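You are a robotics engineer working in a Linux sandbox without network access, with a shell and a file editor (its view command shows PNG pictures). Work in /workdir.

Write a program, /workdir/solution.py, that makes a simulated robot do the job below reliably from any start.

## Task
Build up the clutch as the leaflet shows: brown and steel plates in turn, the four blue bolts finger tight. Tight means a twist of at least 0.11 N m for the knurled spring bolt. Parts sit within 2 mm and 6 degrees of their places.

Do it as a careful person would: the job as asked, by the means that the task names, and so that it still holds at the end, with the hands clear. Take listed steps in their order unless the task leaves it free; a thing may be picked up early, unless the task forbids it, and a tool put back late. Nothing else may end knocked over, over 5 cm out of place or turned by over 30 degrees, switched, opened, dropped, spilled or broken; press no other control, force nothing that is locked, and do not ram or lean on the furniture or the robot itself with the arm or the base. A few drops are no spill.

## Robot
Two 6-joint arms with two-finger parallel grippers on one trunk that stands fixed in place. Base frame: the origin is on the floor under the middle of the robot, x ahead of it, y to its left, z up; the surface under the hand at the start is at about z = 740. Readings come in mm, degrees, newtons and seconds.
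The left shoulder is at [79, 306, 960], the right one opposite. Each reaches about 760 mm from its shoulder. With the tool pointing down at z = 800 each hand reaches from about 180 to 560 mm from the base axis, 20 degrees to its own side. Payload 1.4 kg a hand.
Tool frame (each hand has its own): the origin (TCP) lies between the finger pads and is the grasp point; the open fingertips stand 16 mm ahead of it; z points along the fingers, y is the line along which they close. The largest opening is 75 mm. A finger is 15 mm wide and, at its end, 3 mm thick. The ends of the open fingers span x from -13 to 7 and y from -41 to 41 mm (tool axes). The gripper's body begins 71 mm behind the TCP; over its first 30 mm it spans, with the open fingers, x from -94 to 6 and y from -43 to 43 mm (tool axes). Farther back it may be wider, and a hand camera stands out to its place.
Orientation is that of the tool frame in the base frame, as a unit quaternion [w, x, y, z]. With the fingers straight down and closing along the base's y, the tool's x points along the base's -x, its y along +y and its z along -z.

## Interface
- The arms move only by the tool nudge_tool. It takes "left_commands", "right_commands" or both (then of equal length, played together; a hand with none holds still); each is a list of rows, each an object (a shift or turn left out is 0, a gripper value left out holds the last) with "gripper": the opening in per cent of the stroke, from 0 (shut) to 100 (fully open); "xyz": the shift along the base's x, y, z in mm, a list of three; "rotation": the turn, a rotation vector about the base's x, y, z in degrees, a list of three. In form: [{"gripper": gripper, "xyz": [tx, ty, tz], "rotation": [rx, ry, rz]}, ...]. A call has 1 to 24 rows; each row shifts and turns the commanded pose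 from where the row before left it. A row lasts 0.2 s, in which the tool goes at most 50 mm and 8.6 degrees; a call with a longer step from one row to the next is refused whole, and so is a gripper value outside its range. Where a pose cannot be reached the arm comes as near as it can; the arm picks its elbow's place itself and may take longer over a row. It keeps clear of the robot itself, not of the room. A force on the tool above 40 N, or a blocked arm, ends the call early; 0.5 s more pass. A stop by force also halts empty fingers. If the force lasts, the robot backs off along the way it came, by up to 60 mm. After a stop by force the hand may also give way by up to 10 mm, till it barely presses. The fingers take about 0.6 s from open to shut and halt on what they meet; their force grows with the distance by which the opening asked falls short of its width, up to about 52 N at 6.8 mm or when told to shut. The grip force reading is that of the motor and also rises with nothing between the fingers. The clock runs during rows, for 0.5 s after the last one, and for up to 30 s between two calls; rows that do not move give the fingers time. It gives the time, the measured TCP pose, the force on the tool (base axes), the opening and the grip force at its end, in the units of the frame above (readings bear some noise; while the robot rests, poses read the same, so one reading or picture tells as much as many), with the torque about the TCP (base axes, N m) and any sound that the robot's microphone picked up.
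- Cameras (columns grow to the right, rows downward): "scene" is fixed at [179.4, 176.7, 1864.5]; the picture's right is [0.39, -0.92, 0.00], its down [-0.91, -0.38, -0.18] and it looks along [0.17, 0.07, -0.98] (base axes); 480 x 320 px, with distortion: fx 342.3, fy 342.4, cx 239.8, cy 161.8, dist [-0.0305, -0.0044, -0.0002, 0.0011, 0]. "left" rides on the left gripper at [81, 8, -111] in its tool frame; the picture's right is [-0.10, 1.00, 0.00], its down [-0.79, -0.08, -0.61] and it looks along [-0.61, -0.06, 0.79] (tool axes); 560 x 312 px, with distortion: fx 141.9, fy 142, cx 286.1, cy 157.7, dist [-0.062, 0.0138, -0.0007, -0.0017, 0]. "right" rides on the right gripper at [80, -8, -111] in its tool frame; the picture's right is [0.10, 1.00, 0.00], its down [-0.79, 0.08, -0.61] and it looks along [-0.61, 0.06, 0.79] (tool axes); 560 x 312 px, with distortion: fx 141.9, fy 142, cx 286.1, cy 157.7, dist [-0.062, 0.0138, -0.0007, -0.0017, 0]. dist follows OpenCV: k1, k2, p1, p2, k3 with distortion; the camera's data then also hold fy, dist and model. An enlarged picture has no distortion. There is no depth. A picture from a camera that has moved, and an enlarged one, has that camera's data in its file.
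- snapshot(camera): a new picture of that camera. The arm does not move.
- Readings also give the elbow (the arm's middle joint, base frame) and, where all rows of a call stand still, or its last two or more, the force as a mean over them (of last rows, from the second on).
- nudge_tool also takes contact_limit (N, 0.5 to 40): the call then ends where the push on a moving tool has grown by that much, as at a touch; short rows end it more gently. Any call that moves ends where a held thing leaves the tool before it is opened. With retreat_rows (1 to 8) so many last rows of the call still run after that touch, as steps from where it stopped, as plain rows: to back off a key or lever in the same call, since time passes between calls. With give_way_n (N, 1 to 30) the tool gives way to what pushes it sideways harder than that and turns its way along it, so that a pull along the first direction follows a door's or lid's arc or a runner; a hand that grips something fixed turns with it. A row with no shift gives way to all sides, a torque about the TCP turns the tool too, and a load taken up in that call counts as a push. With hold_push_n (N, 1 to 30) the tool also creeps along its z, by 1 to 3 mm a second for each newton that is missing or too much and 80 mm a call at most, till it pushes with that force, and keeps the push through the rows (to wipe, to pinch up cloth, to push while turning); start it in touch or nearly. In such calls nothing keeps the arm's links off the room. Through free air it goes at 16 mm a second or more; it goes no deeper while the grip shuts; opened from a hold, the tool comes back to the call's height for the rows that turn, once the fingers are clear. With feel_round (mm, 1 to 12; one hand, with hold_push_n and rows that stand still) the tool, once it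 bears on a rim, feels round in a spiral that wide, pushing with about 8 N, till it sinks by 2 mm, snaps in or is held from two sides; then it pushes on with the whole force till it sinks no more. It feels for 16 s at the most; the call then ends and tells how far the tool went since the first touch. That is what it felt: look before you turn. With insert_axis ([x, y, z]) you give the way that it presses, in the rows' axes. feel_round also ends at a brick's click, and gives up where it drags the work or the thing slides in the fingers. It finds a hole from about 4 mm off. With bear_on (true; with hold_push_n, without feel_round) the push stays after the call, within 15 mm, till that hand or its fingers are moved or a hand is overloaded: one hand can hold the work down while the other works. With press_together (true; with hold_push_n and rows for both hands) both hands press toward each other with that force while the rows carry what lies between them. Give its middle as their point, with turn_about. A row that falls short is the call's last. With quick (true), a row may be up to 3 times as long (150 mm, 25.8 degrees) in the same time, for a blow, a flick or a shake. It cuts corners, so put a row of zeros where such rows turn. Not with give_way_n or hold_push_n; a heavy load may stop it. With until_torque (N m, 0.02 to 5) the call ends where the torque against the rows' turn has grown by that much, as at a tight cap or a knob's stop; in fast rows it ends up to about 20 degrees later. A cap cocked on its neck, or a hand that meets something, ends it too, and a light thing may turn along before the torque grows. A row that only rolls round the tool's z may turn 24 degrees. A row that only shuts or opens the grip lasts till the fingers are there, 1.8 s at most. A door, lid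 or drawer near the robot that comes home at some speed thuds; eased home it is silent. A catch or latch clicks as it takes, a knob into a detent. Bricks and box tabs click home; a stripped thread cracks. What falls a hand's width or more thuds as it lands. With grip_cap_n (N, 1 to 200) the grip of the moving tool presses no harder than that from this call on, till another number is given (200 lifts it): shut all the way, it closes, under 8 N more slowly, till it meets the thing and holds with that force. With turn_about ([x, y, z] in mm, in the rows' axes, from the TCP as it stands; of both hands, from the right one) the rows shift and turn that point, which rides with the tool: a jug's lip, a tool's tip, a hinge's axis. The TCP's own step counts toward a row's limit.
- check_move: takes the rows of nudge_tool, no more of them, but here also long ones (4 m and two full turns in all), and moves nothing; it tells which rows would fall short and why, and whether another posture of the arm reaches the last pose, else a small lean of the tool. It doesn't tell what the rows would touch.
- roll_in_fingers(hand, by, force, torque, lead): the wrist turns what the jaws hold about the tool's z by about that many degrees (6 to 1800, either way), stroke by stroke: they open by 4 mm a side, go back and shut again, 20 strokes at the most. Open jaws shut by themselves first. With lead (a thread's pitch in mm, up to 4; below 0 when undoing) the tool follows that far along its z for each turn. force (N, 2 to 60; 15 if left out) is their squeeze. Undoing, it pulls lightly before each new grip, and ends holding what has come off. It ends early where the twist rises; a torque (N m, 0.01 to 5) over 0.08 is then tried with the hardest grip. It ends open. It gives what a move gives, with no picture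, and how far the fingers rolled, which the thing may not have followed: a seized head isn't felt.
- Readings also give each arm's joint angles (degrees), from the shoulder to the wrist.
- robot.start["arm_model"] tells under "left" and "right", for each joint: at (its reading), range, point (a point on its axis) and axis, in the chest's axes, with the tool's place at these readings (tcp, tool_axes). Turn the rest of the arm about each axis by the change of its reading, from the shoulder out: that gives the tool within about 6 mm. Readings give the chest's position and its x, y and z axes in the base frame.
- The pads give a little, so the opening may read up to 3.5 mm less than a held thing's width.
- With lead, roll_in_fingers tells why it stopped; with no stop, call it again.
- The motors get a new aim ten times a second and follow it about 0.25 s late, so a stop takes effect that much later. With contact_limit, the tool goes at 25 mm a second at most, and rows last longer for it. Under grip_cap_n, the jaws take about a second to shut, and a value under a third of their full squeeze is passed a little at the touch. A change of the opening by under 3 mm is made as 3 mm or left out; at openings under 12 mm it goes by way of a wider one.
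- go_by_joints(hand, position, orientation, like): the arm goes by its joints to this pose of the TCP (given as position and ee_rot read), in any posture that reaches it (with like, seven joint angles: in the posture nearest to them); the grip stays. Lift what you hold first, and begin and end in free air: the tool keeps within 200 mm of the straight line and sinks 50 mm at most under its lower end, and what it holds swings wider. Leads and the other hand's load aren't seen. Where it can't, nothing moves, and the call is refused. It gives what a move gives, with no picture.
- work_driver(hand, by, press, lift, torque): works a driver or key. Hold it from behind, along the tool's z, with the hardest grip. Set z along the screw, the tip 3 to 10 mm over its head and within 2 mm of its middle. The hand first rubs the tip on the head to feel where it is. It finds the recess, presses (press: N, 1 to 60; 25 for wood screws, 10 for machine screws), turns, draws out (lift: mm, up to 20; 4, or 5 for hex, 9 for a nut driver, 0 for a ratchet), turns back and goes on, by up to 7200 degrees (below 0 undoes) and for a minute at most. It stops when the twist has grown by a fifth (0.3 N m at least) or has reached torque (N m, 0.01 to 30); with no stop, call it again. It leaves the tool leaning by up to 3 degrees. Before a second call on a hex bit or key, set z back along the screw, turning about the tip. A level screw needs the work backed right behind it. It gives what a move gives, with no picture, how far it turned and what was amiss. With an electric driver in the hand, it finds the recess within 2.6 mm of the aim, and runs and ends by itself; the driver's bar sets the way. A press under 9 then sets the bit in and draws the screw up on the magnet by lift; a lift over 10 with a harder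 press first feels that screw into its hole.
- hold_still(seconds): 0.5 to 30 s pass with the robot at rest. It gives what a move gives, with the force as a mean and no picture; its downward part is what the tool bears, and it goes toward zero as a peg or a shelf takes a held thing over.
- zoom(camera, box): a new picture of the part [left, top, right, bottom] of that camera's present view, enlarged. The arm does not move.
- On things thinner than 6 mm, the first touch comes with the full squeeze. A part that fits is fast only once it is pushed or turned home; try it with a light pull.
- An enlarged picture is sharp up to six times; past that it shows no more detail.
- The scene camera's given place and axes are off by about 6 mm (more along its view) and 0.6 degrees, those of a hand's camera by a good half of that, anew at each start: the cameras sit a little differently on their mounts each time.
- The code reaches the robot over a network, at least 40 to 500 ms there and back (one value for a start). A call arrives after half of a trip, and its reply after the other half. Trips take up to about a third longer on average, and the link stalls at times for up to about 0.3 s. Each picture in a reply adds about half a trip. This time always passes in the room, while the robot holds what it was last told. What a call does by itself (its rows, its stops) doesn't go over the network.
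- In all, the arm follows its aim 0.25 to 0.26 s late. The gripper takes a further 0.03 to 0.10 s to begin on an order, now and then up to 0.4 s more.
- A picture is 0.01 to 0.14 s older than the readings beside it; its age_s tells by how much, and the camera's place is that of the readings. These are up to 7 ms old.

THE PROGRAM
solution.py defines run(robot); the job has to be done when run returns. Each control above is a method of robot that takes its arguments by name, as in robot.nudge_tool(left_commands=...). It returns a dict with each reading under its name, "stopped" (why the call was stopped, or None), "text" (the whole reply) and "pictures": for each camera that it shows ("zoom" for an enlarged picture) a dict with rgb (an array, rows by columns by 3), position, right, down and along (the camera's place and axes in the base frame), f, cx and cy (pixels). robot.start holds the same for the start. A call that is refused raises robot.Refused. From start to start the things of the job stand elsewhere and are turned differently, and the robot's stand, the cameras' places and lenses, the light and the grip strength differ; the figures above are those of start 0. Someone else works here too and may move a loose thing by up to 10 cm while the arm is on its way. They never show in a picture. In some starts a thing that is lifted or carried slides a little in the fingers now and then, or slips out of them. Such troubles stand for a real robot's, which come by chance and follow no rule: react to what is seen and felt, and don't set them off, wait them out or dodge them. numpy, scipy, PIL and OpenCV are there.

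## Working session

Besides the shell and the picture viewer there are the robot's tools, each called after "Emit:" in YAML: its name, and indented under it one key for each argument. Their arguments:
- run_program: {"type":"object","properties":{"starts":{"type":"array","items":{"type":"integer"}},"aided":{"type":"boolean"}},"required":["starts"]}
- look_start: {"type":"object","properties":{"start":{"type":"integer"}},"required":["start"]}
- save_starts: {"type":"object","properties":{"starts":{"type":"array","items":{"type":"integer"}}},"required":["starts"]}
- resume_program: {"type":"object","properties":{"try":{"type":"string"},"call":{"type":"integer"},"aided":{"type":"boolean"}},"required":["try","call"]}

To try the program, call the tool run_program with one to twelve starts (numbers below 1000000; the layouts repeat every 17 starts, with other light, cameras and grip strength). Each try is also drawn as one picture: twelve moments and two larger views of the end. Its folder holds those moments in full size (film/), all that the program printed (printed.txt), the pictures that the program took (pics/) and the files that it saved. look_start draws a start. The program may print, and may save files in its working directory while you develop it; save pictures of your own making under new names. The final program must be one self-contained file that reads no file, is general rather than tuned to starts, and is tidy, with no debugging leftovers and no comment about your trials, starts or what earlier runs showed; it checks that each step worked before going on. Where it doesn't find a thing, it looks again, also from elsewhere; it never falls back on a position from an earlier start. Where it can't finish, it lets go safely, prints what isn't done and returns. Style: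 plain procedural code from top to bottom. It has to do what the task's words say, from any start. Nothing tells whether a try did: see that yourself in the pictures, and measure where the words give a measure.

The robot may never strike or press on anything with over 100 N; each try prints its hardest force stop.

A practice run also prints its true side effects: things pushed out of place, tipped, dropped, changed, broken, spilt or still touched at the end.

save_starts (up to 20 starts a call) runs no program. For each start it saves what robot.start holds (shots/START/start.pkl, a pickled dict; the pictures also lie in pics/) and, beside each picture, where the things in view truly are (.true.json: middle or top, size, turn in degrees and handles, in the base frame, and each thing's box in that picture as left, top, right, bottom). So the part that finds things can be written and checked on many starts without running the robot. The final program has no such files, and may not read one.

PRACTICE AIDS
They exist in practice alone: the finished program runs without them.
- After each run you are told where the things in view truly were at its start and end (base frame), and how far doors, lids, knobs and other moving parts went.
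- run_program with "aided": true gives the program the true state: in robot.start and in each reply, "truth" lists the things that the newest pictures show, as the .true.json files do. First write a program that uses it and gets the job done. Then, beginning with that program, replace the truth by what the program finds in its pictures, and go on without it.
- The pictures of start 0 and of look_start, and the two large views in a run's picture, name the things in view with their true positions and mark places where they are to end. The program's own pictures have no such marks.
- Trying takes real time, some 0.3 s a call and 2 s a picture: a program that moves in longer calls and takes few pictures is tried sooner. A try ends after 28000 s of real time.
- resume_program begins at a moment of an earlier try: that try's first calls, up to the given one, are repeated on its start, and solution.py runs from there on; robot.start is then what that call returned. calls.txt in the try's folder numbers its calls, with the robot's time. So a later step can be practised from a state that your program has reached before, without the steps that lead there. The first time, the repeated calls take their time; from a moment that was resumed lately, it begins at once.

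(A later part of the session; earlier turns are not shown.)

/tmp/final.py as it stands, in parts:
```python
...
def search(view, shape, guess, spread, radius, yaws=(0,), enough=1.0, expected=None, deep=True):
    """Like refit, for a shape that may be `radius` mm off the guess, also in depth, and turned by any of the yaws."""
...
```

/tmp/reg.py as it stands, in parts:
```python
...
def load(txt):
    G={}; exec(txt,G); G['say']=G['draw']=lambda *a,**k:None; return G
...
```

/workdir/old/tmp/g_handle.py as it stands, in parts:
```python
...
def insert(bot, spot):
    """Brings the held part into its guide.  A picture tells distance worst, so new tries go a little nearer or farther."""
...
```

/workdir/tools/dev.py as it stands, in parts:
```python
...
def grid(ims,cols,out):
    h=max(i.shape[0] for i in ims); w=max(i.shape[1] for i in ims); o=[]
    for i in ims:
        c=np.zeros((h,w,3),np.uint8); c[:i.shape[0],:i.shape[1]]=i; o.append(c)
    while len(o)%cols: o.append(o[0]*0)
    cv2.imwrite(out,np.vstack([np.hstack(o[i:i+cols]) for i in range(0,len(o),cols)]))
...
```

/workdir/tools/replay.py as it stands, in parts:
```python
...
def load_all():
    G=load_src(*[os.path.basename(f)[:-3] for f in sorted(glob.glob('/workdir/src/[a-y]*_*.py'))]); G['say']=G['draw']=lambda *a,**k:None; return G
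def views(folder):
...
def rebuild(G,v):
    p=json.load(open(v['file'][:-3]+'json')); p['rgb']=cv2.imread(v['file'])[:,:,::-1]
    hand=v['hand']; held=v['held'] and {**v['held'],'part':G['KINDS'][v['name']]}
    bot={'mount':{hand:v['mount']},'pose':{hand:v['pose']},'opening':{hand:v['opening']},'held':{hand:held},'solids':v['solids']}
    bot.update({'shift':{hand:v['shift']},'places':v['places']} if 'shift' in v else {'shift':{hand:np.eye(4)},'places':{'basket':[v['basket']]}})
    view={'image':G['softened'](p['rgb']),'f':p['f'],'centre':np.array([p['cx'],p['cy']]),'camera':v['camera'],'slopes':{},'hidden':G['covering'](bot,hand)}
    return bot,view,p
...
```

View /workdir/runs/038_start510/film.png

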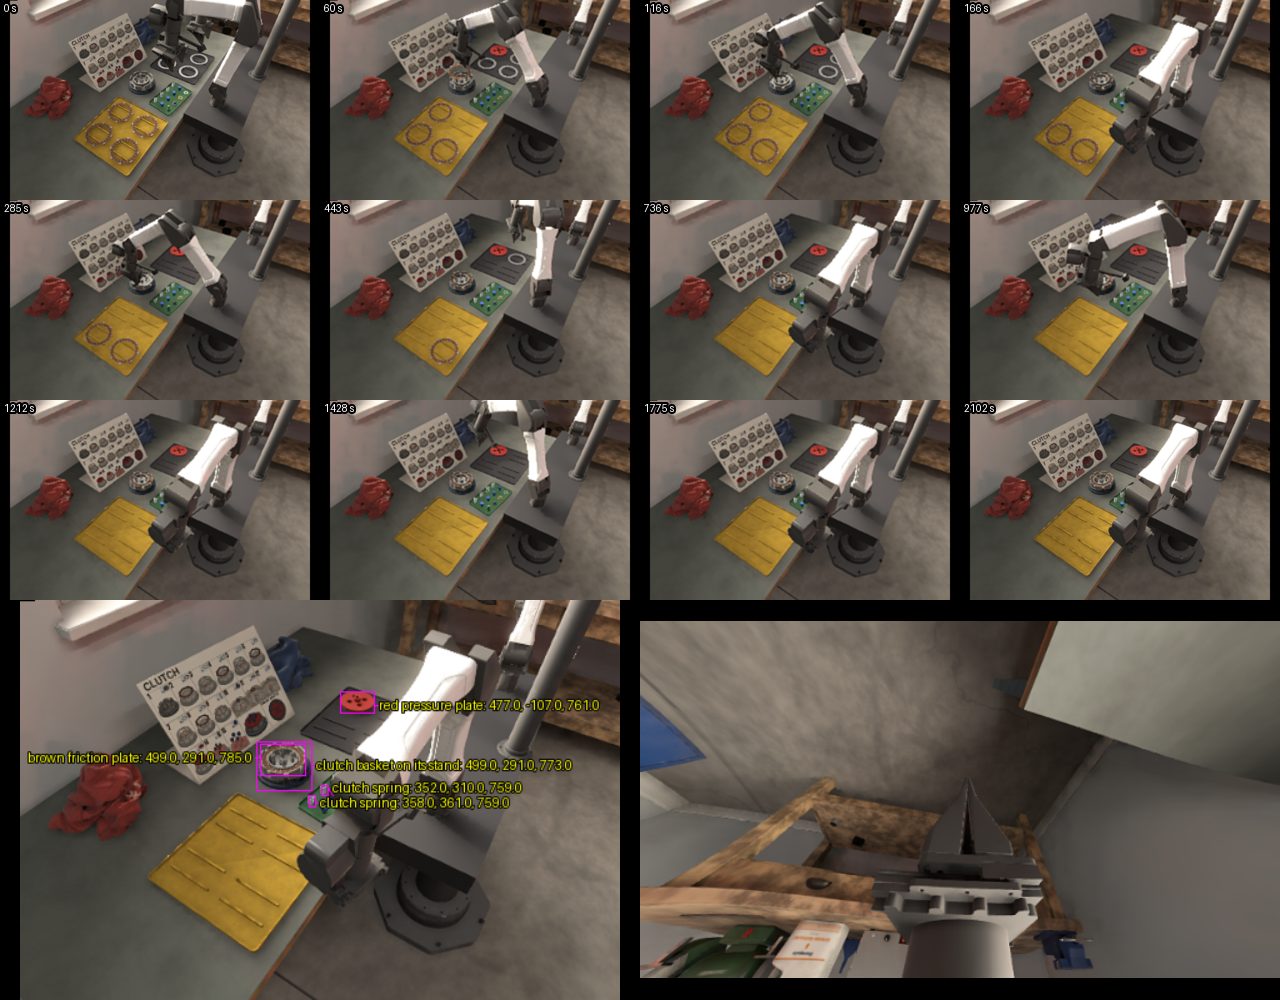

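View /workdir/runs/038_start512/film.png

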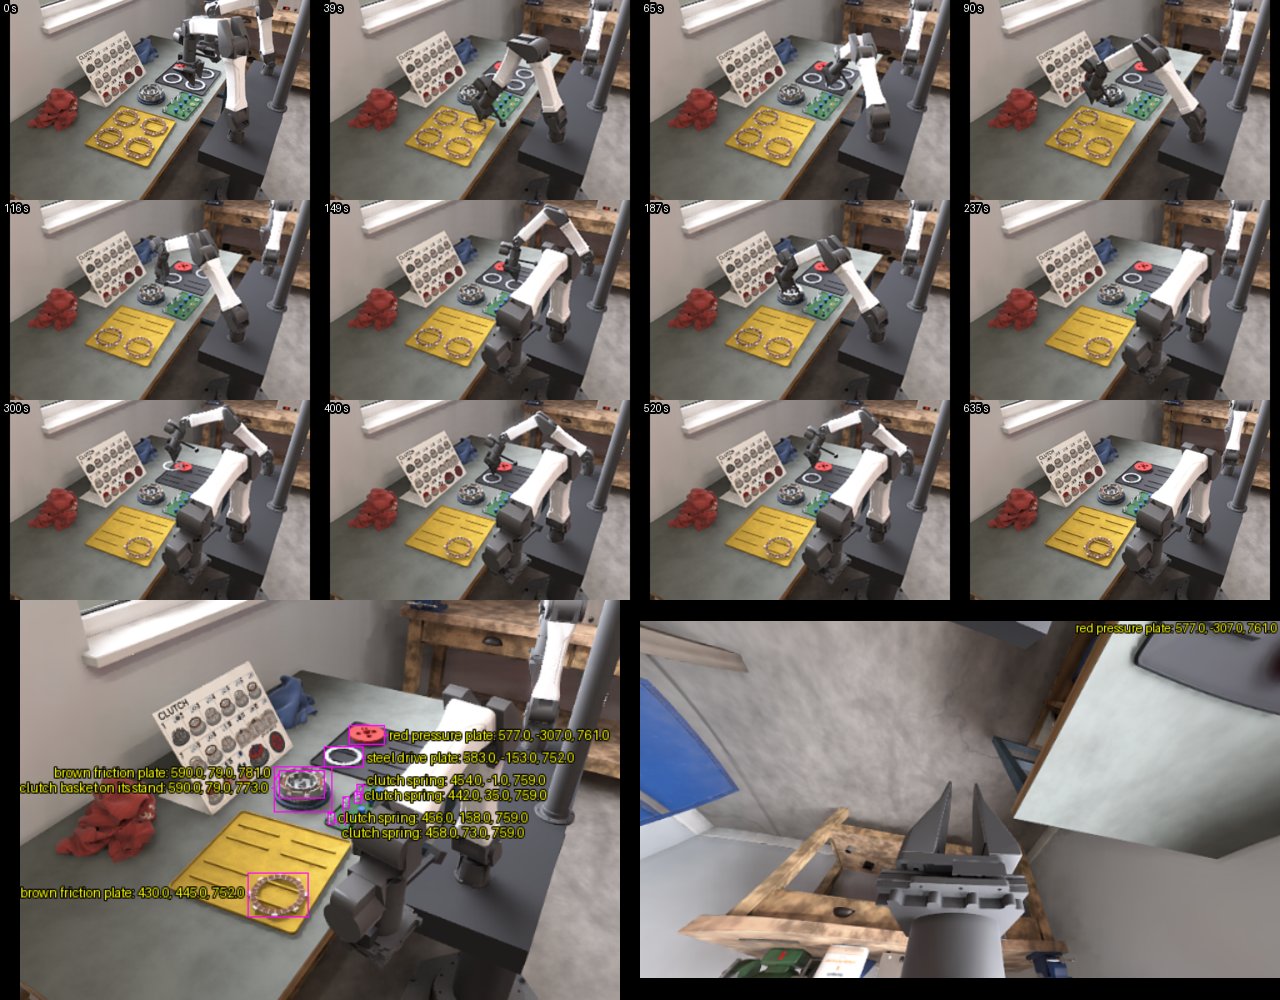

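View /workdir/runs/038_start513/film.png

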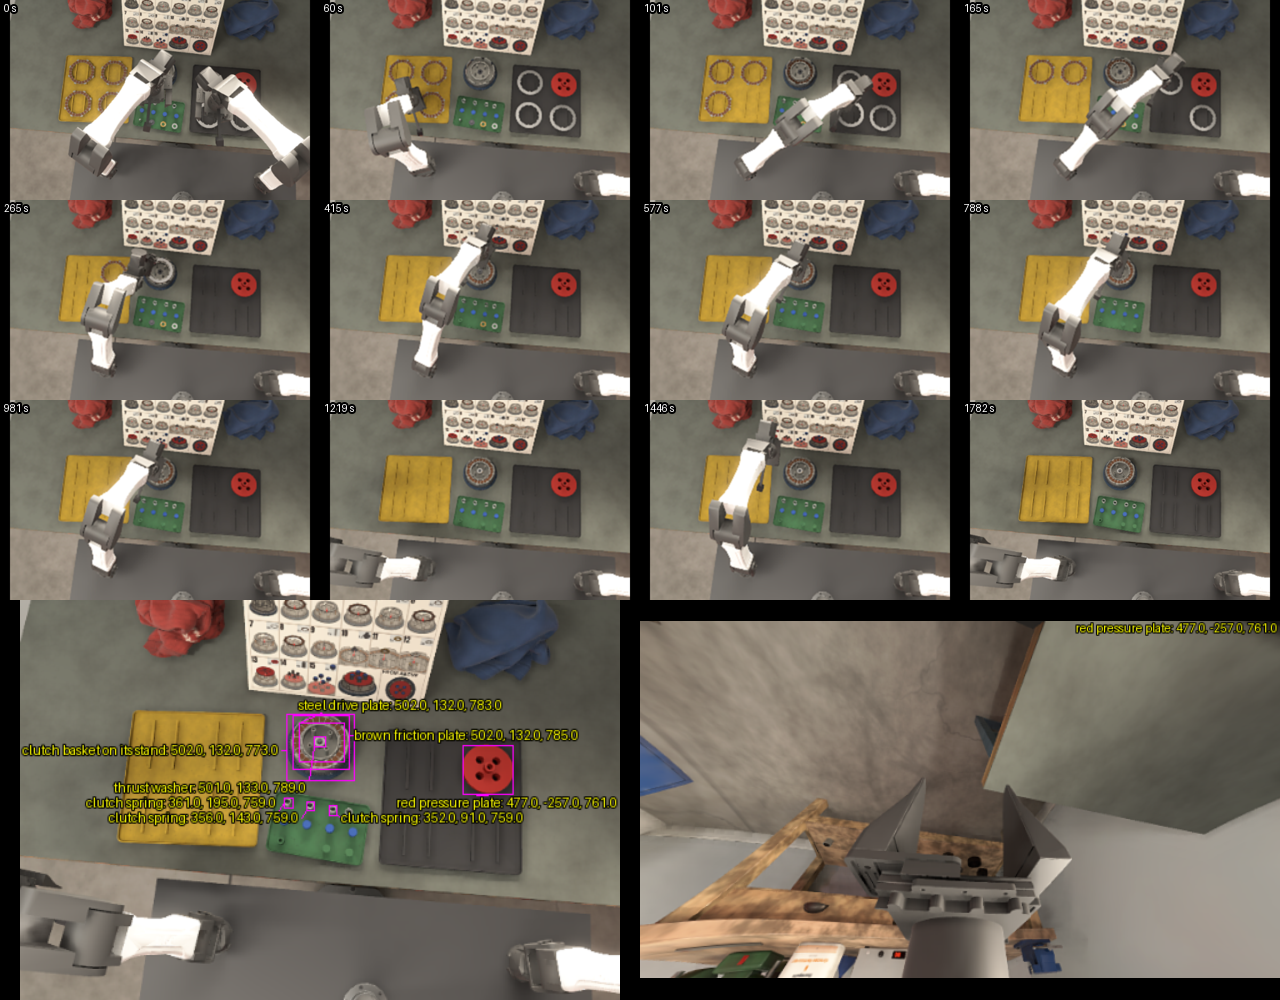

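View /workdir/runs/038_start526/film.png

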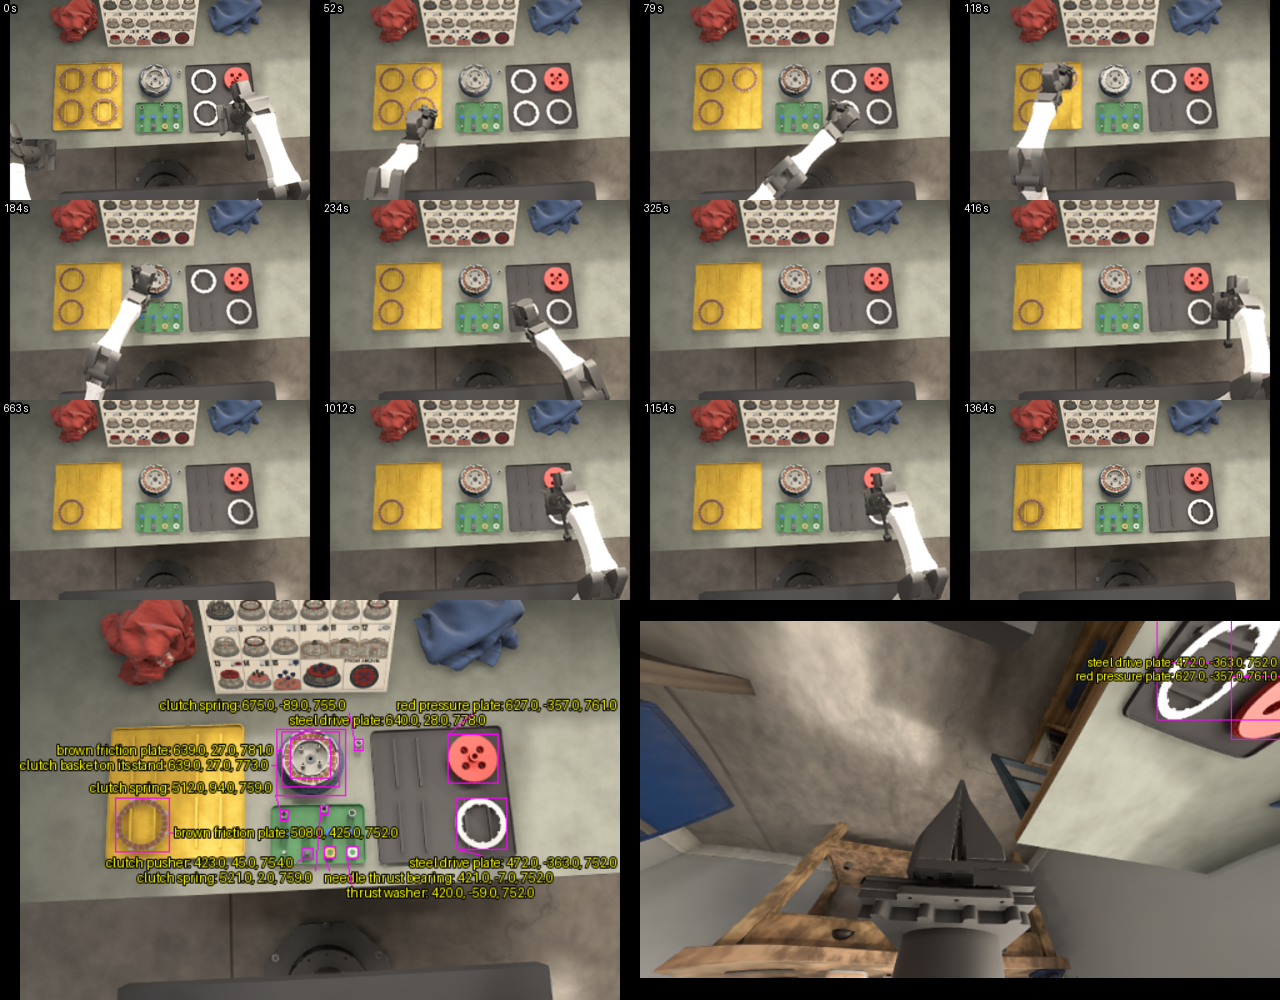

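```bash
cd /workdir && python3 - <<'EOF'
import json,glob,numpy as np,re
rows=[]
for f in glob.glob('runs/03[458]_start*/pics/000_scene.json')+glob.glob('shots/*/pics/000_scene.json'):
    p=json.load(open(f)); s=int(re.search(r'(?:start|shots/)(\d+)',f).group(1))
    rows.append((s%17,s,np.round(p['position']).tolist(),np.round(p['along'],2).tolist(),round(p['f'])))
for r in sorted(rows): print(r)
EOF
cat runs/038_start513/pics/001_zoom.json; cat runs/038_start513/printed.txt; tail -3 runs/038_start513/calls.txt; ls runs/038_start513/pics | tail -4
```

```text
(0, 0, [179.0, 177.0, 1864.0], [0.17, 0.07, -0.98], 342)
(0, 102, [76.0, 123.0, 1829.0], [0.27, 0.12, -0.95], 353)
(0, 510, [-33.0, 936.0, 1526.0], [0.36, -0.56, -0.74], 313)
(1, 1, [189.0, 113.0, 1860.0], [0.18, 0.06, -0.98], 331)
(1, 103, [32.0, 865.0, 1513.0], [0.3, -0.59, -0.75], 325)
(1, 341, [98.0, -27.0, 1814.0], [0.28, 0.18, -0.94], 334)
(2, 2, [279.0, 103.0, 1867.0], [0.2, -0.03, -0.98], 404)
(2, 104, [165.0, -136.0, 1809.0], [0.29, 0.16, -0.94], 346)
(2, 342, [64.0, 821.0, 1398.0], [0.42, -0.66, -0.62], 329)
(2, 512, [-58.0, 1096.0, 1579.0], [0.41, -0.7, -0.58], 416)
(3, 3, [26.0, 102.0, 1829.0], [0.32, 0.02, -0.95], 416)
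(3, 105, [20.0, 114.0, 1827.0], [0.32, 0.03, -0.95], 412)
(3, 513, [122.0, 91.0, 1858.0], [0.22, 0.02, -0.98], 396)
(4, 4, [328.0, 33.0, 1888.0], [0.15, 0.04, -0.99], 359)
(4, 106, [298.0, -171.0, 1839.0], [0.22, 0.21, -0.95], 378)
(4, 344, [329.0, 134.0, 1893.0], [0.19, -0.03, -0.98], 416)
(4, 514, [293.0, -152.0, 1844.0], [0.21, 0.19, -0.96], 365)
(5, 5, [183.0, 116.0, 1872.0], [0.15, 0.06, -0.99], 344)
(5, 107, [154.0, 121.0, 1868.0], [0.18, 0.06, -0.98], 350)
(5, 345, [221.0, -120.0, 1820.0], [0.18, 0.24, -0.96], 365)
(5, 515, [17.0, 903.0, 1534.0], [0.27, -0.6, -0.76], 320)
(6, 6, [208.0, 162.0, 1850.0], [0.17, 0.01, -0.98], 359)
(6, 516, [203.0, 199.0, 1849.0], [0.2, -0.0, -0.98], 370)
(7, 7, [102.0, 1004.0, 1142.0], [0.37, -0.85, -0.36], 351)
(7, 109, [21.0, 983.0, 1064.0], [0.46, -0.85, -0.27], 376)
(7, 347, [314.0, 1254.0, 1590.0], [0.11, -0.8, -0.59], 416)
(8, 8, [162.0, 152.0, 1842.0], [0.27, -0.03, -0.96], 402)
(8, 518, [239.0, 1231.0, 1614.0], [0.15, -0.78, -0.6], 413)
(9, 9, [262.0, -64.0, 1856.0], [0.16, 0.18, -0.97], 356)
(9, 111, [189.0, -101.0, 1826.0], [0.28, 0.21, -0.94], 385)
(9, 349, [184.0, 64.0, 1861.0], [0.29, 0.09, -0.95], 416)
(9, 519, [293.0, -74.0, 1860.0], [0.17, 0.16, -0.97], 351)
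(10, 10, [241.0, 1285.0, 1559.0], [0.16, -0.8, -0.58], 416)
(10, 112, [78.0, 1252.0, 1563.0], [0.21, -0.79, -0.58], 416)
(10, 350, [155.0, 33.0, 1855.0], [0.21, 0.07, -0.98], 333)
(11, 11, [120.0, 52.0, 1837.0], [0.23, 0.04, -0.97], 374)
(11, 521, [140.0, 102.0, 1848.0], [0.2, 0.04, -0.98], 373)
(12, 12, [85.0, 875.0, 1442.0], [0.34, -0.65, -0.68], 309)
(12, 352, [-1.0, 1034.0, 1783.0], [0.27, -0.61, -0.74], 416)
(13, 13, [191.0, 82.0, 1862.0], [0.25, -0.04, -0.97], 416)
(13, 353, [253.0, -844.0, 1245.0], [0.17, 0.87, -0.47], 347)
(13, 523, [67.0, -1031.0, 1584.0], [0.32, 0.75, -0.58], 416)
(14, 14, [130.0, -117.0, 1856.0], [0.33, 0.1, -0.94], 416)
(14, 116, [124.0, 143.0, 1861.0], [0.31, -0.11, -0.94], 415)
(14, 354, [282.0, -873.0, 1266.0], [0.16, 0.87, -0.48], 363)
(14, 524, [72.0, 221.0, 1830.0], [0.34, -0.22, -0.92], 355)
(15, 15, [187.0, 200.0, 1863.0], [0.29, -0.05, -0.95], 416)
(15, 117, [164.0, 359.0, 1832.0], [0.32, -0.25, -0.91], 366)
(15, 355, [240.0, 96.0, 1877.0], [0.21, 0.01, -0.98], 398)
(16, 16, [280.0, -99.0, 1845.0], [0.21, 0.13, -0.97], 327)
(16, 118, [348.0, -64.0, 1865.0], [0.2, 0.08, -0.98], 378)
(16, 356, [54.0, 714.0, 1953.0], [0.31, -0.48, -0.82], 377)
(16, 526, [330.0, 36.0, 1868.0], [0.19, -0.01, -0.98], 392)
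{"position": [221.5, 151.0, 1105.3], "right": [0.1082, 0.9941, -0.0094], "down": [0.7851, -0.0796, 0.6142], "along": [0.6099, -0.0739, -0.7891], "f": 568.3, "cx": 273.2, "cy": 142.0, "age_s": 0.051}washer: the washer is not to be found
washer: the washer is not to be found
washer: the washer is not to be found
washer: the washer is not where it was seen
washer: the washer is lost from sight
washer: the washer is not to be found
washer: the washer is out of reach
washer: the washer is out of reach
washer: the washer is out of reach
washer: the washer is out of reach
washer: the washer is out of reach
Not built in: washer, pressure plate, spring, spring, spring, spring, bolt, bolt, bolt, bolt
1064 1781.4 s zoom
1065 1781.7 s zoom
1066 1782.1 s zoom
997_zoom.json
997_zoom.png
998_zoom.json
998_zoom.png
```

```bash
cd /workdir && for d in runs/038_start*; do echo $d $(stat -c %y $d/pics/001_zoom.png | cut -c12-19) $(stat -c %y $d/film.png | cut -c12-19) $(ls -t $d/pics | head -1 | xargs -I{} stat -c %y $d/pics/{} | cut -c12-19); done; for d in runs/035_start*; do echo $d $(head -1 $d/log.txt | cut -c1-20) $(grep DONE $d/log.txt | tail -1); done
cat > /tmp/zz.py <<'EOF'
import glob,os,json,sys,numpy as np,cv2
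sys.path.insert(0,'/workdir/tools')
def zooms(folder):
    Z=sorted(glob.glob(folder+'/pics/*_zoom.png'),key=lambda p:int(os.path.basename(p).split('_')[0]))
    C=[l.split() for l in open(folder+'/calls.txt')]
    C=[(int(c[0]),float(c[1])) for c in C if c[3]=='zoom']
    assert len(C)==len(Z),(len(C),len(Z))
    return [dict(call=c,t=t,file=f,**json.load(open(f[:-3]+'json'))) for (c,t),f in zip(C,Z)]
if __name__=='__main__':
    from dev import grid
    out,cols,sc,folder=sys.argv[1],int(sys.argv[2]),float(sys.argv[3]),'/workdir/runs/'+sys.argv[4]
    Z=zooms(folder); ims=[]
    want=[]
    for a in sys.argv[5:]:
        if '-' in a: x,y=a.split('-'); want+=list(range(int(x),int(y)+1))
        else: want.append(int(a))
    for z in Z:
        if z['call'] in want:
            im=cv2.resize(cv2.imread(z['file']),None,fx=sc,fy=sc,interpolation=cv2.INTER_AREA if sc<1 else cv2.INTER_CUBIC)
            if z['position'][2]<1150: im=im[::-1,::-1].copy()
            cv2.putText(im,'%d %.0fs'%(z['call'],z['t']),(4,16),0,.5,(0,255,255),1); ims.append(im)
    grid(ims,cols,out)
EOF
python3 - <<'EOF'
import sys; sys.path.insert(0,'/tmp')
from zz import *
Z=zooms('/workdir/runs/038_start513'); prev=None
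for z in Z:
    if 330<z['call']<560:
        k=np.round(z['position']).tolist()
        if k!=prev: print(z['call'],z['t'],k,round(z['f']))
        prev=k
EOF
```

```text
runs/038_start510 00:00:00 00:00:00 00:00:00
runs/038_start512 00:00:00 00:00:00 00:00:00
runs/038_start513 00:00:00 00:00:00 00:00:00
runs/038_start514 00:00:00 00:00:00 00:00:00
runs/038_start515 00:00:00 00:00:00 00:00:00
runs/038_start516 00:00:00 00:00:00 00:00:00
runs/038_start518 00:00:00 00:00:00 00:00:00
runs/038_start519 00:00:00 00:00:00 00:00:00
runs/038_start521 00:00:00 00:00:00 00:00:00
runs/038_start523 00:00:00 00:00:00 00:00:00
runs/038_start524 00:00:00 00:00:00 00:00:00
runs/038_start526 00:00:00 00:00:00 00:00:00
runs/035_start341 [ 0 c1] mount left [2149 c1106] DONE 20 bolt real 6675 cpu 128
runs/035_start342 [ 0 c1] mount left [2538 c1210] DONE 20 bolt real 8012 cpu 145
runs/035_start344 [ 0 c1] mount left [2596 c1375] DONE 20 bolt real 8326 cpu 171
runs/035_start345 [ 0 c1] mount left [1979 c1105] DONE 20 bolt real 6288 cpu 123
runs/035_start347 [ 0 c1] mount left [2521 c1333] DONE 20 bolt real 7696 cpu 129
runs/035_start349 [ 0 c1] mount left [2246 c1078] DONE 20 bolt real 7164 cpu 143
runs/035_start350 [ 0 c1] mount left [2067 c1160] DONE 20 bolt real 5797 cpu 122
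runs/035_start352 [ 0 c1] mount left [1912 c1006] DONE 20 bolt real 6642 cpu 119
runs/035_start353 [ 0 c1] mount left [2514 c1290] DONE 20 bolt real 7893 cpu 165
runs/035_start354 [ 0 c1] mount left [2426 c1433] DONE 20 bolt real 8119 cpu 142
runs/035_start355 [ 0 c1] mount left [2487 c1193] DONE 20 bolt real 7371 cpu 180
runs/035_start356 [ 0 c1] mount left [2952 c1820] DONE 20 bolt real 9136 cpu 164
331 532.2 [122.0, 91.0, 1858.0] 2331
339 544.0 [340.0, 196.0, 1010.0] 363
348 552.2 [364.0, 263.0, 1007.0] 327
353 554.5 [364.0, 263.0, 1006.0] 776
355 560.8 [379.0, 119.0, 998.0] 259
361 571.4 [122.0, 91.0, 1858.0] 1018
365 579.2 [341.0, 195.0, 950.0] 534
367 582.8 [338.0, 206.0, 952.0] 561
369 587.1 [335.0, 262.0, 959.0] 590
371 592.3 [334.0, 146.0, 944.0] 382
374 598.4 [340.0, 206.0, 952.0] 566
377 608.5 [122.0, 91.0, 1858.0] 2331
385 621.0 [340.0, 195.0, 1012.0] 362
388 622.1 [340.0, 195.0, 1011.0] 738
394 630.0 [363.0, 264.0, 1006.0] 329
402 639.2 [379.0, 118.0, 997.0] 257
409 652.1 [122.0, 91.0, 1858.0] 1018
413 659.9 [340.0, 196.0, 952.0] 538
415 663.9 [337.0, 205.0, 952.0] 561
417 668.5 [334.0, 262.0, 958.0] 592
419 673.8 [334.0, 146.0, 944.0] 386
422 679.8 [341.0, 207.0, 952.0] 566
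425 689.3 [122.0, 91.0, 1858.0] 2331
433 700.2 [340.0, 196.0, 1011.0] 362
442 709.5 [364.0, 263.0, 1006.0] 327
451 718.8 [379.0, 118.0, 996.0] 257
459 732.1 [122.0, 91.0, 1858.0] 1018
463 739.8 [340.0, 196.0, 951.0] 534
465 743.9 [337.0, 206.0, 951.0] 561
467 748.5 [335.0, 261.0, 958.0] 590
469 753.8 [334.0, 146.0, 945.0] 386
472 760.0 [342.0, 207.0, 951.0] 566
475 770.1 [122.0, 91.0, 1858.0] 2343
487 786.3 [341.0, 196.0, 1011.0] 363
492 787.9 [340.0, 196.0, 1011.0] 738
495 788.9 [340.0, 196.0, 1010.0] 760
498 795.5 [364.0, 263.0, 1007.0] 329
509 806.4 [379.0, 119.0, 998.0] 257
518 818.1 [364.0, 24.0, 896.0] 168
524 833.2 [122.0, 91.0, 1858.0] 1018
528 841.1 [342.0, 194.0, 951.0] 526
530 844.5 [337.0, 206.0, 952.0] 560
532 848.4 [334.0, 262.0, 959.0] 592
534 853.3 [334.0, 146.0, 943.0] 386
537 858.6 [341.0, 206.0, 952.0] 561
540 867.9 [122.0, 91.0, 1858.0] 2314
554 884.9 [340.0, 196.0, 1010.0] 362
```

```bash
cd /workdir && python3 - <<'EOF'
import sys; sys.path.insert(0,'/tmp')
from zz import *
Z=zooms('/workdir/runs/038_start513'); prev=None
for z in Z:
    if 262<z['call']<335:
        k=np.round(z['position']).tolist()
        if k!=prev: print(z['call'],z['t'],k,round(z['f']))
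        prev=k
EOF
python3 /tmp/zz.py /tmp/m.png 3 1.0 038_start513 313-328 365 367
```

```text
265 415.6 [412.0, 188.0, 940.0] 333
267 421.8 [208.0, 198.0, 906.0] 190
270 429.8 [210.0, 196.0, 866.0] 839
272 432.5 [212.0, 196.0, 854.0] 841
274 435.4 [212.0, 196.0, 852.0] 842
278 443.5 [395.0, 163.0, 936.0] 269
281 446.8 [396.0, 164.0, 910.0] 349
283 449.8 [397.0, 162.0, 901.0] 345
285 451.8 [397.0, 162.0, 895.0] 346
287 453.5 [397.0, 163.0, 892.0] 347
291 459.3 [401.0, 161.0, 936.0] 325
293 464.7 [212.0, 148.0, 905.0] 166
296 472.9 [210.0, 143.0, 867.0] 839
298 475.4 [210.0, 142.0, 854.0] 836
300 478.3 [210.0, 141.0, 854.0] 842
304 486.7 [401.0, 173.0, 939.0] 266
307 490.0 [402.0, 172.0, 911.0] 347
309 492.9 [402.0, 172.0, 901.0] 345
311 495.9 [402.0, 172.0, 902.0] 346
313 497.9 [402.0, 172.0, 897.0] 345
315 499.6 [402.0, 172.0, 893.0] 345
319 505.0 [406.0, 171.0, 941.0] 334
321 509.2 [336.0, 205.0, 956.0] 561
323 513.5 [335.0, 262.0, 958.0] 590
325 518.4 [333.0, 146.0, 945.0] 390
328 523.2 [342.0, 207.0, 951.0] 561
331 532.2 [122.0, 91.0, 1858.0] 2331
```

View /tmp/m.png

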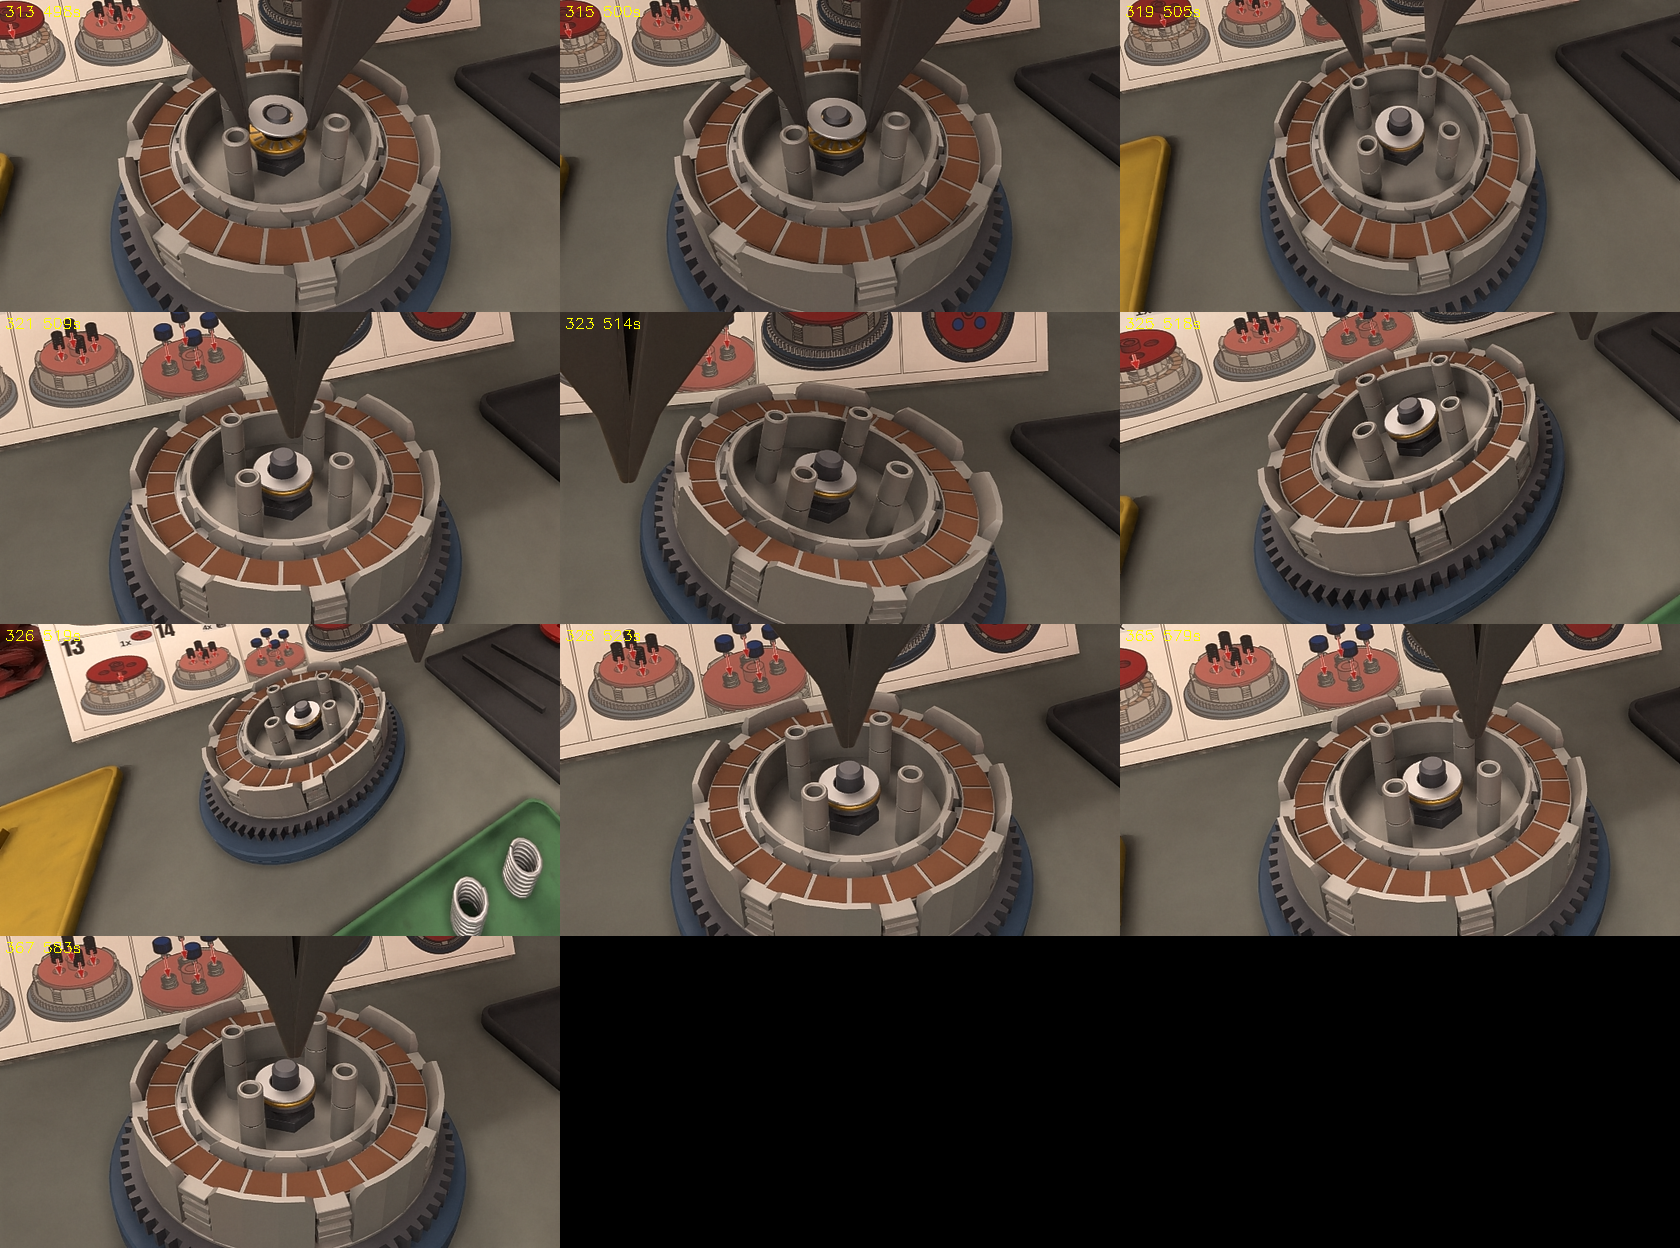

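```bash
cd /workdir && cat > /tmp/w1.py <<'EOF'
import sys; sys.path.insert(0,'/tmp'); sys.path.insert(0,'/workdir/tools')
from zz import *
from replay import *
from functools import partial
G=load_all()
def solids_after(n):
    S=list(G['BASKET_SOLIDS'])
    for name,spot,height in G['STEPS'][:n]: S+=[(spot,i,o,l+height,h+height) for _,i,o,l,h in G['KINDS'][name]['solids']]
    return S
def mkview(z):
    return {'image':G['softened'](cv2.imread(z['file'])[:,:,::-1]),'f':z['f'],'centre':np.array([z['cx'],z['cy']]),'camera':G['camera_pose'](z),'slopes':{},'hidden':lambda p:np.zeros(len(p),bool)}
def basket_in(view,guess,n):
    S=solids_after(n)
    T,sh=G['search'](view,partial(G['basket_shape'],solids=S),guess,(8,8,8,3,3,3),45,(0,-5,5),0.75)
    eye=view['camera'][:3,3]
    view['hidden']=lambda p:G['behind_solids'](G['apply'](G['inv'](T),p),G['apply'](G['inv'](T),eye),S)
    return T,sh
if __name__=='__main__':
  Z={z['call']:z for z in zooms('/workdir/runs/038_start513')}
  for c,name,n in [(291,'needle bearing',9)]+[(c,'washer',10) for c in (319,321,323,326,328,365,367)]:
    view=mkview(Z[c]); B,sh=basket_in(view,G['flat'](502,132,740,-7),n)
    part=G['KINDS'][name]; seat=B@G['flat'](0,0,G['STEPS'][n][2])
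    pose,share=G['refit'](view,part['bare'],seat,(0.7,0.7,1,1,1,2),first=(5,4)); off=G['inv'](seat)@pose
    wall=G['near_arc'](13,part['top']/2,G['ANY'],G['apply'](G['inv'](pose),view['camera'][:3,3]))
    out=[]
    for E in [G['arc'](r,part['top'],G['ANY'],step=3) for r in (7,9.5,12)]+[wall]:
        P=G['apply'](pose,E[:,:3]); r,g,b=G['sample'](view['image'],G['project'](view,P)[None])[0].T; k=~view['hidden'](P)
        out.append(np.round(np.percentile(((r-b)/(r+b+20))[k],[50,85]),2).tolist())
    P=G['apply'](B,G['arc'](41.8,50.1,G['ANY'])[:,:3]); r,g,b=G['sample'](view['image'],G['project'](view,P)[None])[0].T
    print(c,name,'basket %.2f share %.2f dz %.2f tilt %.1f'%(sh,share,off[2,3],G['tilt_of'](off)),G['right_metal'](view,part,pose),out,'hub %.2f'%np.median((r-b)/(r+b+20)))
EOF
python3 /tmp/w1.py; grep -n "right_metal" src/*.py
```

```text
291 needle bearing basket 0.92 share 1.00 dz -0.27 tilt 0.9 True [[0.41, 0.43], [0.32, 0.42], [0.4, 0.46], [0.43, 0.49]] hub 0.10
319 washer basket 0.91 share 1.00 dz -0.51 tilt 0.1 False [[0.07, 0.07], [0.08, 0.08], [0.07, 0.08], [0.21, 0.24]] hub 0.10
321 washer basket 0.86 share 1.00 dz -0.39 tilt 0.1 False [[0.07, 0.07], [0.08, 0.08], [0.07, 0.08], [0.25, 0.27]] hub 0.10
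323 washer basket 0.87 share 1.00 dz -0.43 tilt 0.2 False [[0.08, 0.08], [0.08, 0.08], [0.08, 0.08], [0.28, 0.3]] hub 0.10
326 washer basket 0.96 share 0.92 dz -0.16 tilt 0.1 False [[0.07, 0.08], [0.07, 0.08], [0.06, 0.09], [0.21, 0.23]] hub 0.09
328 washer basket 0.87 share 1.00 dz -0.40 tilt 0.0 False [[0.07, 0.07], [0.08, 0.08], [0.07, 0.08], [0.24, 0.26]] hub 0.10
365 washer basket 0.85 share 1.00 dz -0.39 tilt 0.1 False [[0.07, 0.08], [0.08, 0.08], [0.08, 0.08], [0.24, 0.26]] hub 0.10
367 washer basket 0.84 share 1.00 dz -0.39 tilt 0.1 False [[0.07, 0.07], [0.08, 0.08], [0.07, 0.08], [0.24, 0.26]] hub 0.10
src/g_find.py:60:def right_metal(view, kind, T):
src/g_find.py:91:    likely = green_inside(view, T) if kind["name"] == "green tray" else right_metal(patch, kind, T)
src/ha_seat.py:31:    return share > part["sure"] - doubt and on_seat(off) and right_metal(view, part, pose)
src/ha_seat.py:47:    return inv(seat) @ pose if share > part["sure"] - 0.15 and right_metal(view, part, pose) else None
```

```bash
cd /workdir && python3 - <<'EOF'
import sys; sys.path.insert(0,'/tmp')
from zz import *
for s,a,b in ((510,0,75),(510,395,560),(512,0,366)):
  Z=zooms('/workdir/runs/038_start%d'%s); prev=None; out=[]
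  for z in Z:
    if a<z['call']<b:
        k=np.round(np.array(z['position'])/3).tolist()
        if k!=prev: out.append('%d:%s f%d'%(z['call'],np.round(z['position']).astype(int).tolist(),round(z['f'])))
        prev=k
  print(s,' | '.join(out))
EOF
```

```text
510 1:[181, 341, 1130] f563 | 2:[192, -13, 1080] f572 | 6:[-33, 936, 1526] f1785 | 29:[248, 442, 914] f219 | 32:[247, 430, 881] f324 | 34:[250, 432, 869] f309 | 38:[406, 248, 948] f251 | 41:[406, 248, 924] f314 | 43:[404, 248, 916] f313 | 45:[408, 248, 916] f309 | 47:[407, 248, 910] f304 | 50:[412, 246, 960] f321 | 52:[384, 136, 916] f264 | 54:[390, 138, 863] f405 | 56:[392, 137, 854] f414 | 58:[394, 137, 854] f401 | 62:[380, 322, 946] f273 | 63:[380, 322, 946] f423 | 65:[384, 318, 909] f352 | 67:[387, 320, 900] f349 | 69:[387, 320, 897] f349 | 72:[392, 321, 945] f340 | 74:[388, 430, 921] f234
510 396:[268, 445, 1029] f825 | 405:[370, 195, 997] f214 | 426:[-33, 936, 1526] f1264 | 451:[261, 216, 1041] f406 | 474:[305, -182, 1020] f766 | 499:[268, 443, 1027] f337 | 521:[370, 196, 1000] f220 | 542:[-33, 936, 1526] f1264
512 1:[229, 137, 1080] f571 | 2:[229, -137, 1080] f569 | 7:[-58, 1096, 1579] f2425 | 30:[300, 286, 868] f213 | 32:[305, 286, 829] f396 | 34:[305, 286, 817] f421 | 38:[461, 142, 903] f238 | 41:[464, 139, 872] f385 | 43:[465, 140, 863] f396 | 45:[464, 139, 858] f404 | 48:[466, 137, 906] f304 | 50:[306, -60, 865] f220 | 52:[308, -65, 820] f511 | 54:[307, -65, 809] f507 | 58:[479, 172, 896] f257 | 61:[482, 175, 861] f454 | 63:[480, 176, 852] f465 | 65:[480, 176, 849] f460 | 68:[482, 173, 898] f334 | 70:[460, 296, 875] f215 | 72:[460, 301, 830] f392 | 74:[458, 302, 815] f426 | 78:[466, 144, 902] f238 | 81:[466, 140, 871] f385 | 85:[464, 140, 864] f404 | 87:[465, 140, 857] f413 | 90:[466, 140, 904] f312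 | 94:[312, -342, 914] f263 | 96:[310, -344, 871] f404 | 98:[309, -345, 860] f396 | 102:[342, -237, 948] f779 | 105:[344, -233, 873] f745 | 108:[340, -234, 863] f740 | 111:[340, -234, 861] f739 | 119:[309, -56, 859] f218 | 121:[308, -62, 821] f519 | 123:[307, -61, 809] f507 | 127:[481, 175, 895] f259 | 130:[483, 176, 862] f449 | 132:[480, 178, 851] f469 | 134:[481, 177, 848] f465 | 137:[483, 176, 897] f339 | 139:[441, 454, 876] f213 | 141:[438, 460, 830] f459 | 143:[437, 460, 815] f460 | 145:[436, 460, 817] f459 | 149:[462, 150, 902] f258 | 152:[463, 151, 872] f440 | 154:[462, 151, 863] f460 | 156:[462, 151, 856] f469 | 159:[464, 151, 905] f351 | 164:[470, -238, 891] f241 | 166:[476, -243, 846] f463 | 168:[475, -245, 833] f475 | 170:[474, -244, 833] f474 | 174:[317, -241, 914] f792 | 177:[321, -237, 846] f771 | 182:[-58, 1096, 1579] f1830 | 185:[322, -238, 915] f791 | 188:[321, -239, 848] f772 | 193:[-58, 1096, 1579] f1830 | 196:[473, -235, 924] f458 | 199:[479, -239, 846] f487 | 202:[471, -240, 846] f510 | 205:[471, -239, 837] f491 | 210:[-58, 1096, 1579] f1830 | 237:[475, -241, 884] f398 | 240:[479, -243, 846] f452 | 242:[477, -244, 833] f474 | 246:[323, -243, 909] f783 | 249:[323, -238, 849] f770 | 254:[-58, 1096, 1579] f1830 | 257:[322, -239, 916] f791 | 260:[324, -239, 848] f770 | 265:[-58, 1096, 1579] f1830 | 268:[476, -237, 927] f458 | 271:[481, -238, 847] f494 | 274:[472, -239, 846] f506 | 279:[-58, 1096, 1579] f1830 | 309:[478, -242, 883] f383 | 312:[481, -243, 844] f453 | 314:[479, -244, 832] f475 | 318:[322, -244, 909] f784 | 321:[326, -247, 845] f776 | 326:[-58, 1096, 1579] f1830 | 329:[324, -249, 914] f790 | 332:[322, -243, 844] f778 | 337:[-58, 1096, 1579] f1830 | 340:[474, -241, 920] f482 | 343:[480, -243, 844] f522 | 348:[-58, 1096, 1579] f1830
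```

```bash
cd /workdir && cat > /tmp/w2.py <<'EOF'
# tint of the hub, the bearing's and the washer's face and wall on their seats, in batch B (dev logs)
exec(open('/tmp/w1.py').read().split("if __name__")[0])
def tint(view,T,E):
    P=G['apply'](T,E[:,:3]); r,g,b=G['sample'](view['image'],G['project'](view,P)[None])[0].T; k=~view['hidden'](P)
    return ((r-b)/(r+b+20))[k]
for d in sorted(glob.glob('/workdir/runs/03[45]_start*')):
    V=views(d); line=d[-12:]
    for n,name in ((9,'needle bearing'),(10,'washer')):
        vs=[v for v in V if v['step']==n and v['hand']=='left']
        if not vs: continue
        v=vs[-1]; bot,view,p=rebuild(G,v)
        B,sh=G['search'](view,partial(G['basket_shape'],solids=v['solids']),v['shift']@v['places']['basket'][0],(8,8,8,3,3,3),12,(0,),0.75)
        bot['shift']['left']=B@G['inv'](v['places']['basket'][0]); view['hidden']=G['covering'](bot,'left')
        part=G['KINDS'][name]; seat=B@G['flat'](0,0,G['STEPS'][n][2])
        pose,share=G['refit'](view,part['bare'],seat,(0.7,0.7,1,1,1,2),first=(5,4))
        face=tint(view,pose,np.vstack([G['arc'](r,part['top'],G['ANY'],step=3) for r in (7,9.5,12)]))
        wall=tint(view,pose,G['near_arc'](13,part['top']/2,G['ANY'],G['apply'](G['inv'](pose),view['camera'][:3,3])))
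        hub=tint({**view,'hidden':lambda p:np.zeros(len(p),bool)},B,G['arc'](41.8,50.1,G['ANY']))
        line+=' | %s sh %.2f hub %.2f face %.2f %.2f wall %.2f'%(name[:6],share,np.median(hub),np.median(face),np.percentile(face,85),np.median(wall))
    print(line,flush=True)
EOF
timeout 200 python3 /tmp/w2.py
```

```text
034_start102 | needle sh 1.00 hub 0.00 face 0.27 0.36 wall 0.34 | washer sh 1.00 hub 0.00 face -0.02 -0.02 wall 0.06
034_start103 | needle sh 1.00 hub 0.04 face 0.20 0.31 wall 0.28 | washer sh 0.00 hub 0.11 face 0.11 0.11 wall 0.11
034_start104 | needle sh 1.00 hub 0.01 face 0.03 0.07 wall 0.19 | washer sh 1.00 hub 0.01 face 0.00 0.00 wall 0.06
034_start105 | needle sh 0.96 hub 0.01 face 0.09 0.29 wall 0.31 | washer sh 1.00 hub 0.02 face 0.00 0.01 wall 0.09
034_start106 | needle sh 1.00 hub 0.03 face 0.13 0.28 wall 0.43 | washer sh 0.98 hub 0.03 face 0.02 0.02 wall 0.09
034_start107 | needle sh 1.00 hub 0.02 face 0.22 0.35 wall 0.34 | washer sh 1.00 hub 0.02 face 0.00 0.01 wall 0.11
034_start109 | needle sh 0.84 hub 0.00 face 0.04 0.19 wall 0.27 | washer sh 0.95 hub 0.00 face 0.00 0.00 wall 0.06
034_start111 | needle sh 1.00 hub 0.03 face 0.12 0.16 wall 0.28 | washer sh 1.00 hub 0.03 face 0.02 0.02 wall 0.08
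034_start112 | needle sh 1.00 hub -0.00 face 0.27 0.34 wall 0.33 | washer sh 1.00 hub -0.00 face -0.01 0.01 wall 0.11
034_start116 | needle sh 1.00 hub 0.02 face 0.23 0.27 wall 0.36 | washer sh 1.00 hub 0.02 face 0.00 0.01 wall 0.08
034_start117 | needle sh 1.00 hub 0.06 face 0.08 0.10 wall 0.41 | washer sh 1.00 hub 0.04 face 0.02 0.02 wall 0.12
034_start118 | needle sh 1.00 hub -0.02 face 0.06 0.12 wall 0.30 | washer sh 1.00 hub -0.02 face -0.02 -0.01 wall 0.01
035_start341 | needle sh 1.00 hub 0.03 face 0.23 0.33 wall 0.38 | washer sh 1.00 hub 0.03 face 0.02 0.03 wall 0.04
035_start342 | needle sh 1.00 hub 0.03 face 0.11 0.17 wall 0.42 | washer sh 1.00 hub 0.02 face 0.00 0.00 wall 0.10
035_start344 | needle sh 0.98 hub 0.03 face 0.06 0.18 wall 0.44 | washer sh 0.95 hub 0.03 face -0.00 0.01 wall 0.10
035_start345 | needle sh 1.00 hub -0.04 face 0.18 0.28 wall 0.29 | washer sh 1.00 hub -0.03 face -0.01 -0.00 wall -0.00
035_start347 | needle sh 0.98 hub 0.02 face 0.03 0.07 wall 0.29 | washer sh 0.97 hub 0.01 face 0.00 0.01 wall 0.12
035_start349 | needle sh 0.98 hub 0.01 face 0.04 0.07 wall 0.31 | washer sh 1.00 hub 0.01 face 0.00 0.00 wall 0.09
035_start350 | needle sh 0.97 hub 0.00 face 0.07 0.22 wall 0.25 | washer sh 1.00 hub 0.01 face 0.01 0.01 wall 0.08
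035_start352 | needle sh 0.95 hub 0.02 face 0.08 0.16 wall 0.33 | washer sh 0.95 hub 0.03 face 0.03 0.03 wall 0.11
035_start353 | needle sh 0.97 hub 0.00 face 0.09 0.17 wall 0.26 | washer sh 1.00 hub 0.01 face 0.00 0.00 wall 0.06
035_start354 | needle sh 1.00 hub 0.01 face 0.10 0.17 wall 0.42 | washer sh 1.00 hub 0.01 face -0.01 -0.01 wall 0.04
035_start355 | needle sh 1.00 hub -0.02 face 0.14 0.19 wall 0.29 | washer sh 1.00 hub -0.02 face -0.01 -0.01 wall 0.03
035_start356 | needle sh 1.00 hub 0.04 face 0.09 0.17 wall 0.39 | washer sh 1.00 hub 0.04 face 0.03 0.04 wall 0.14
```

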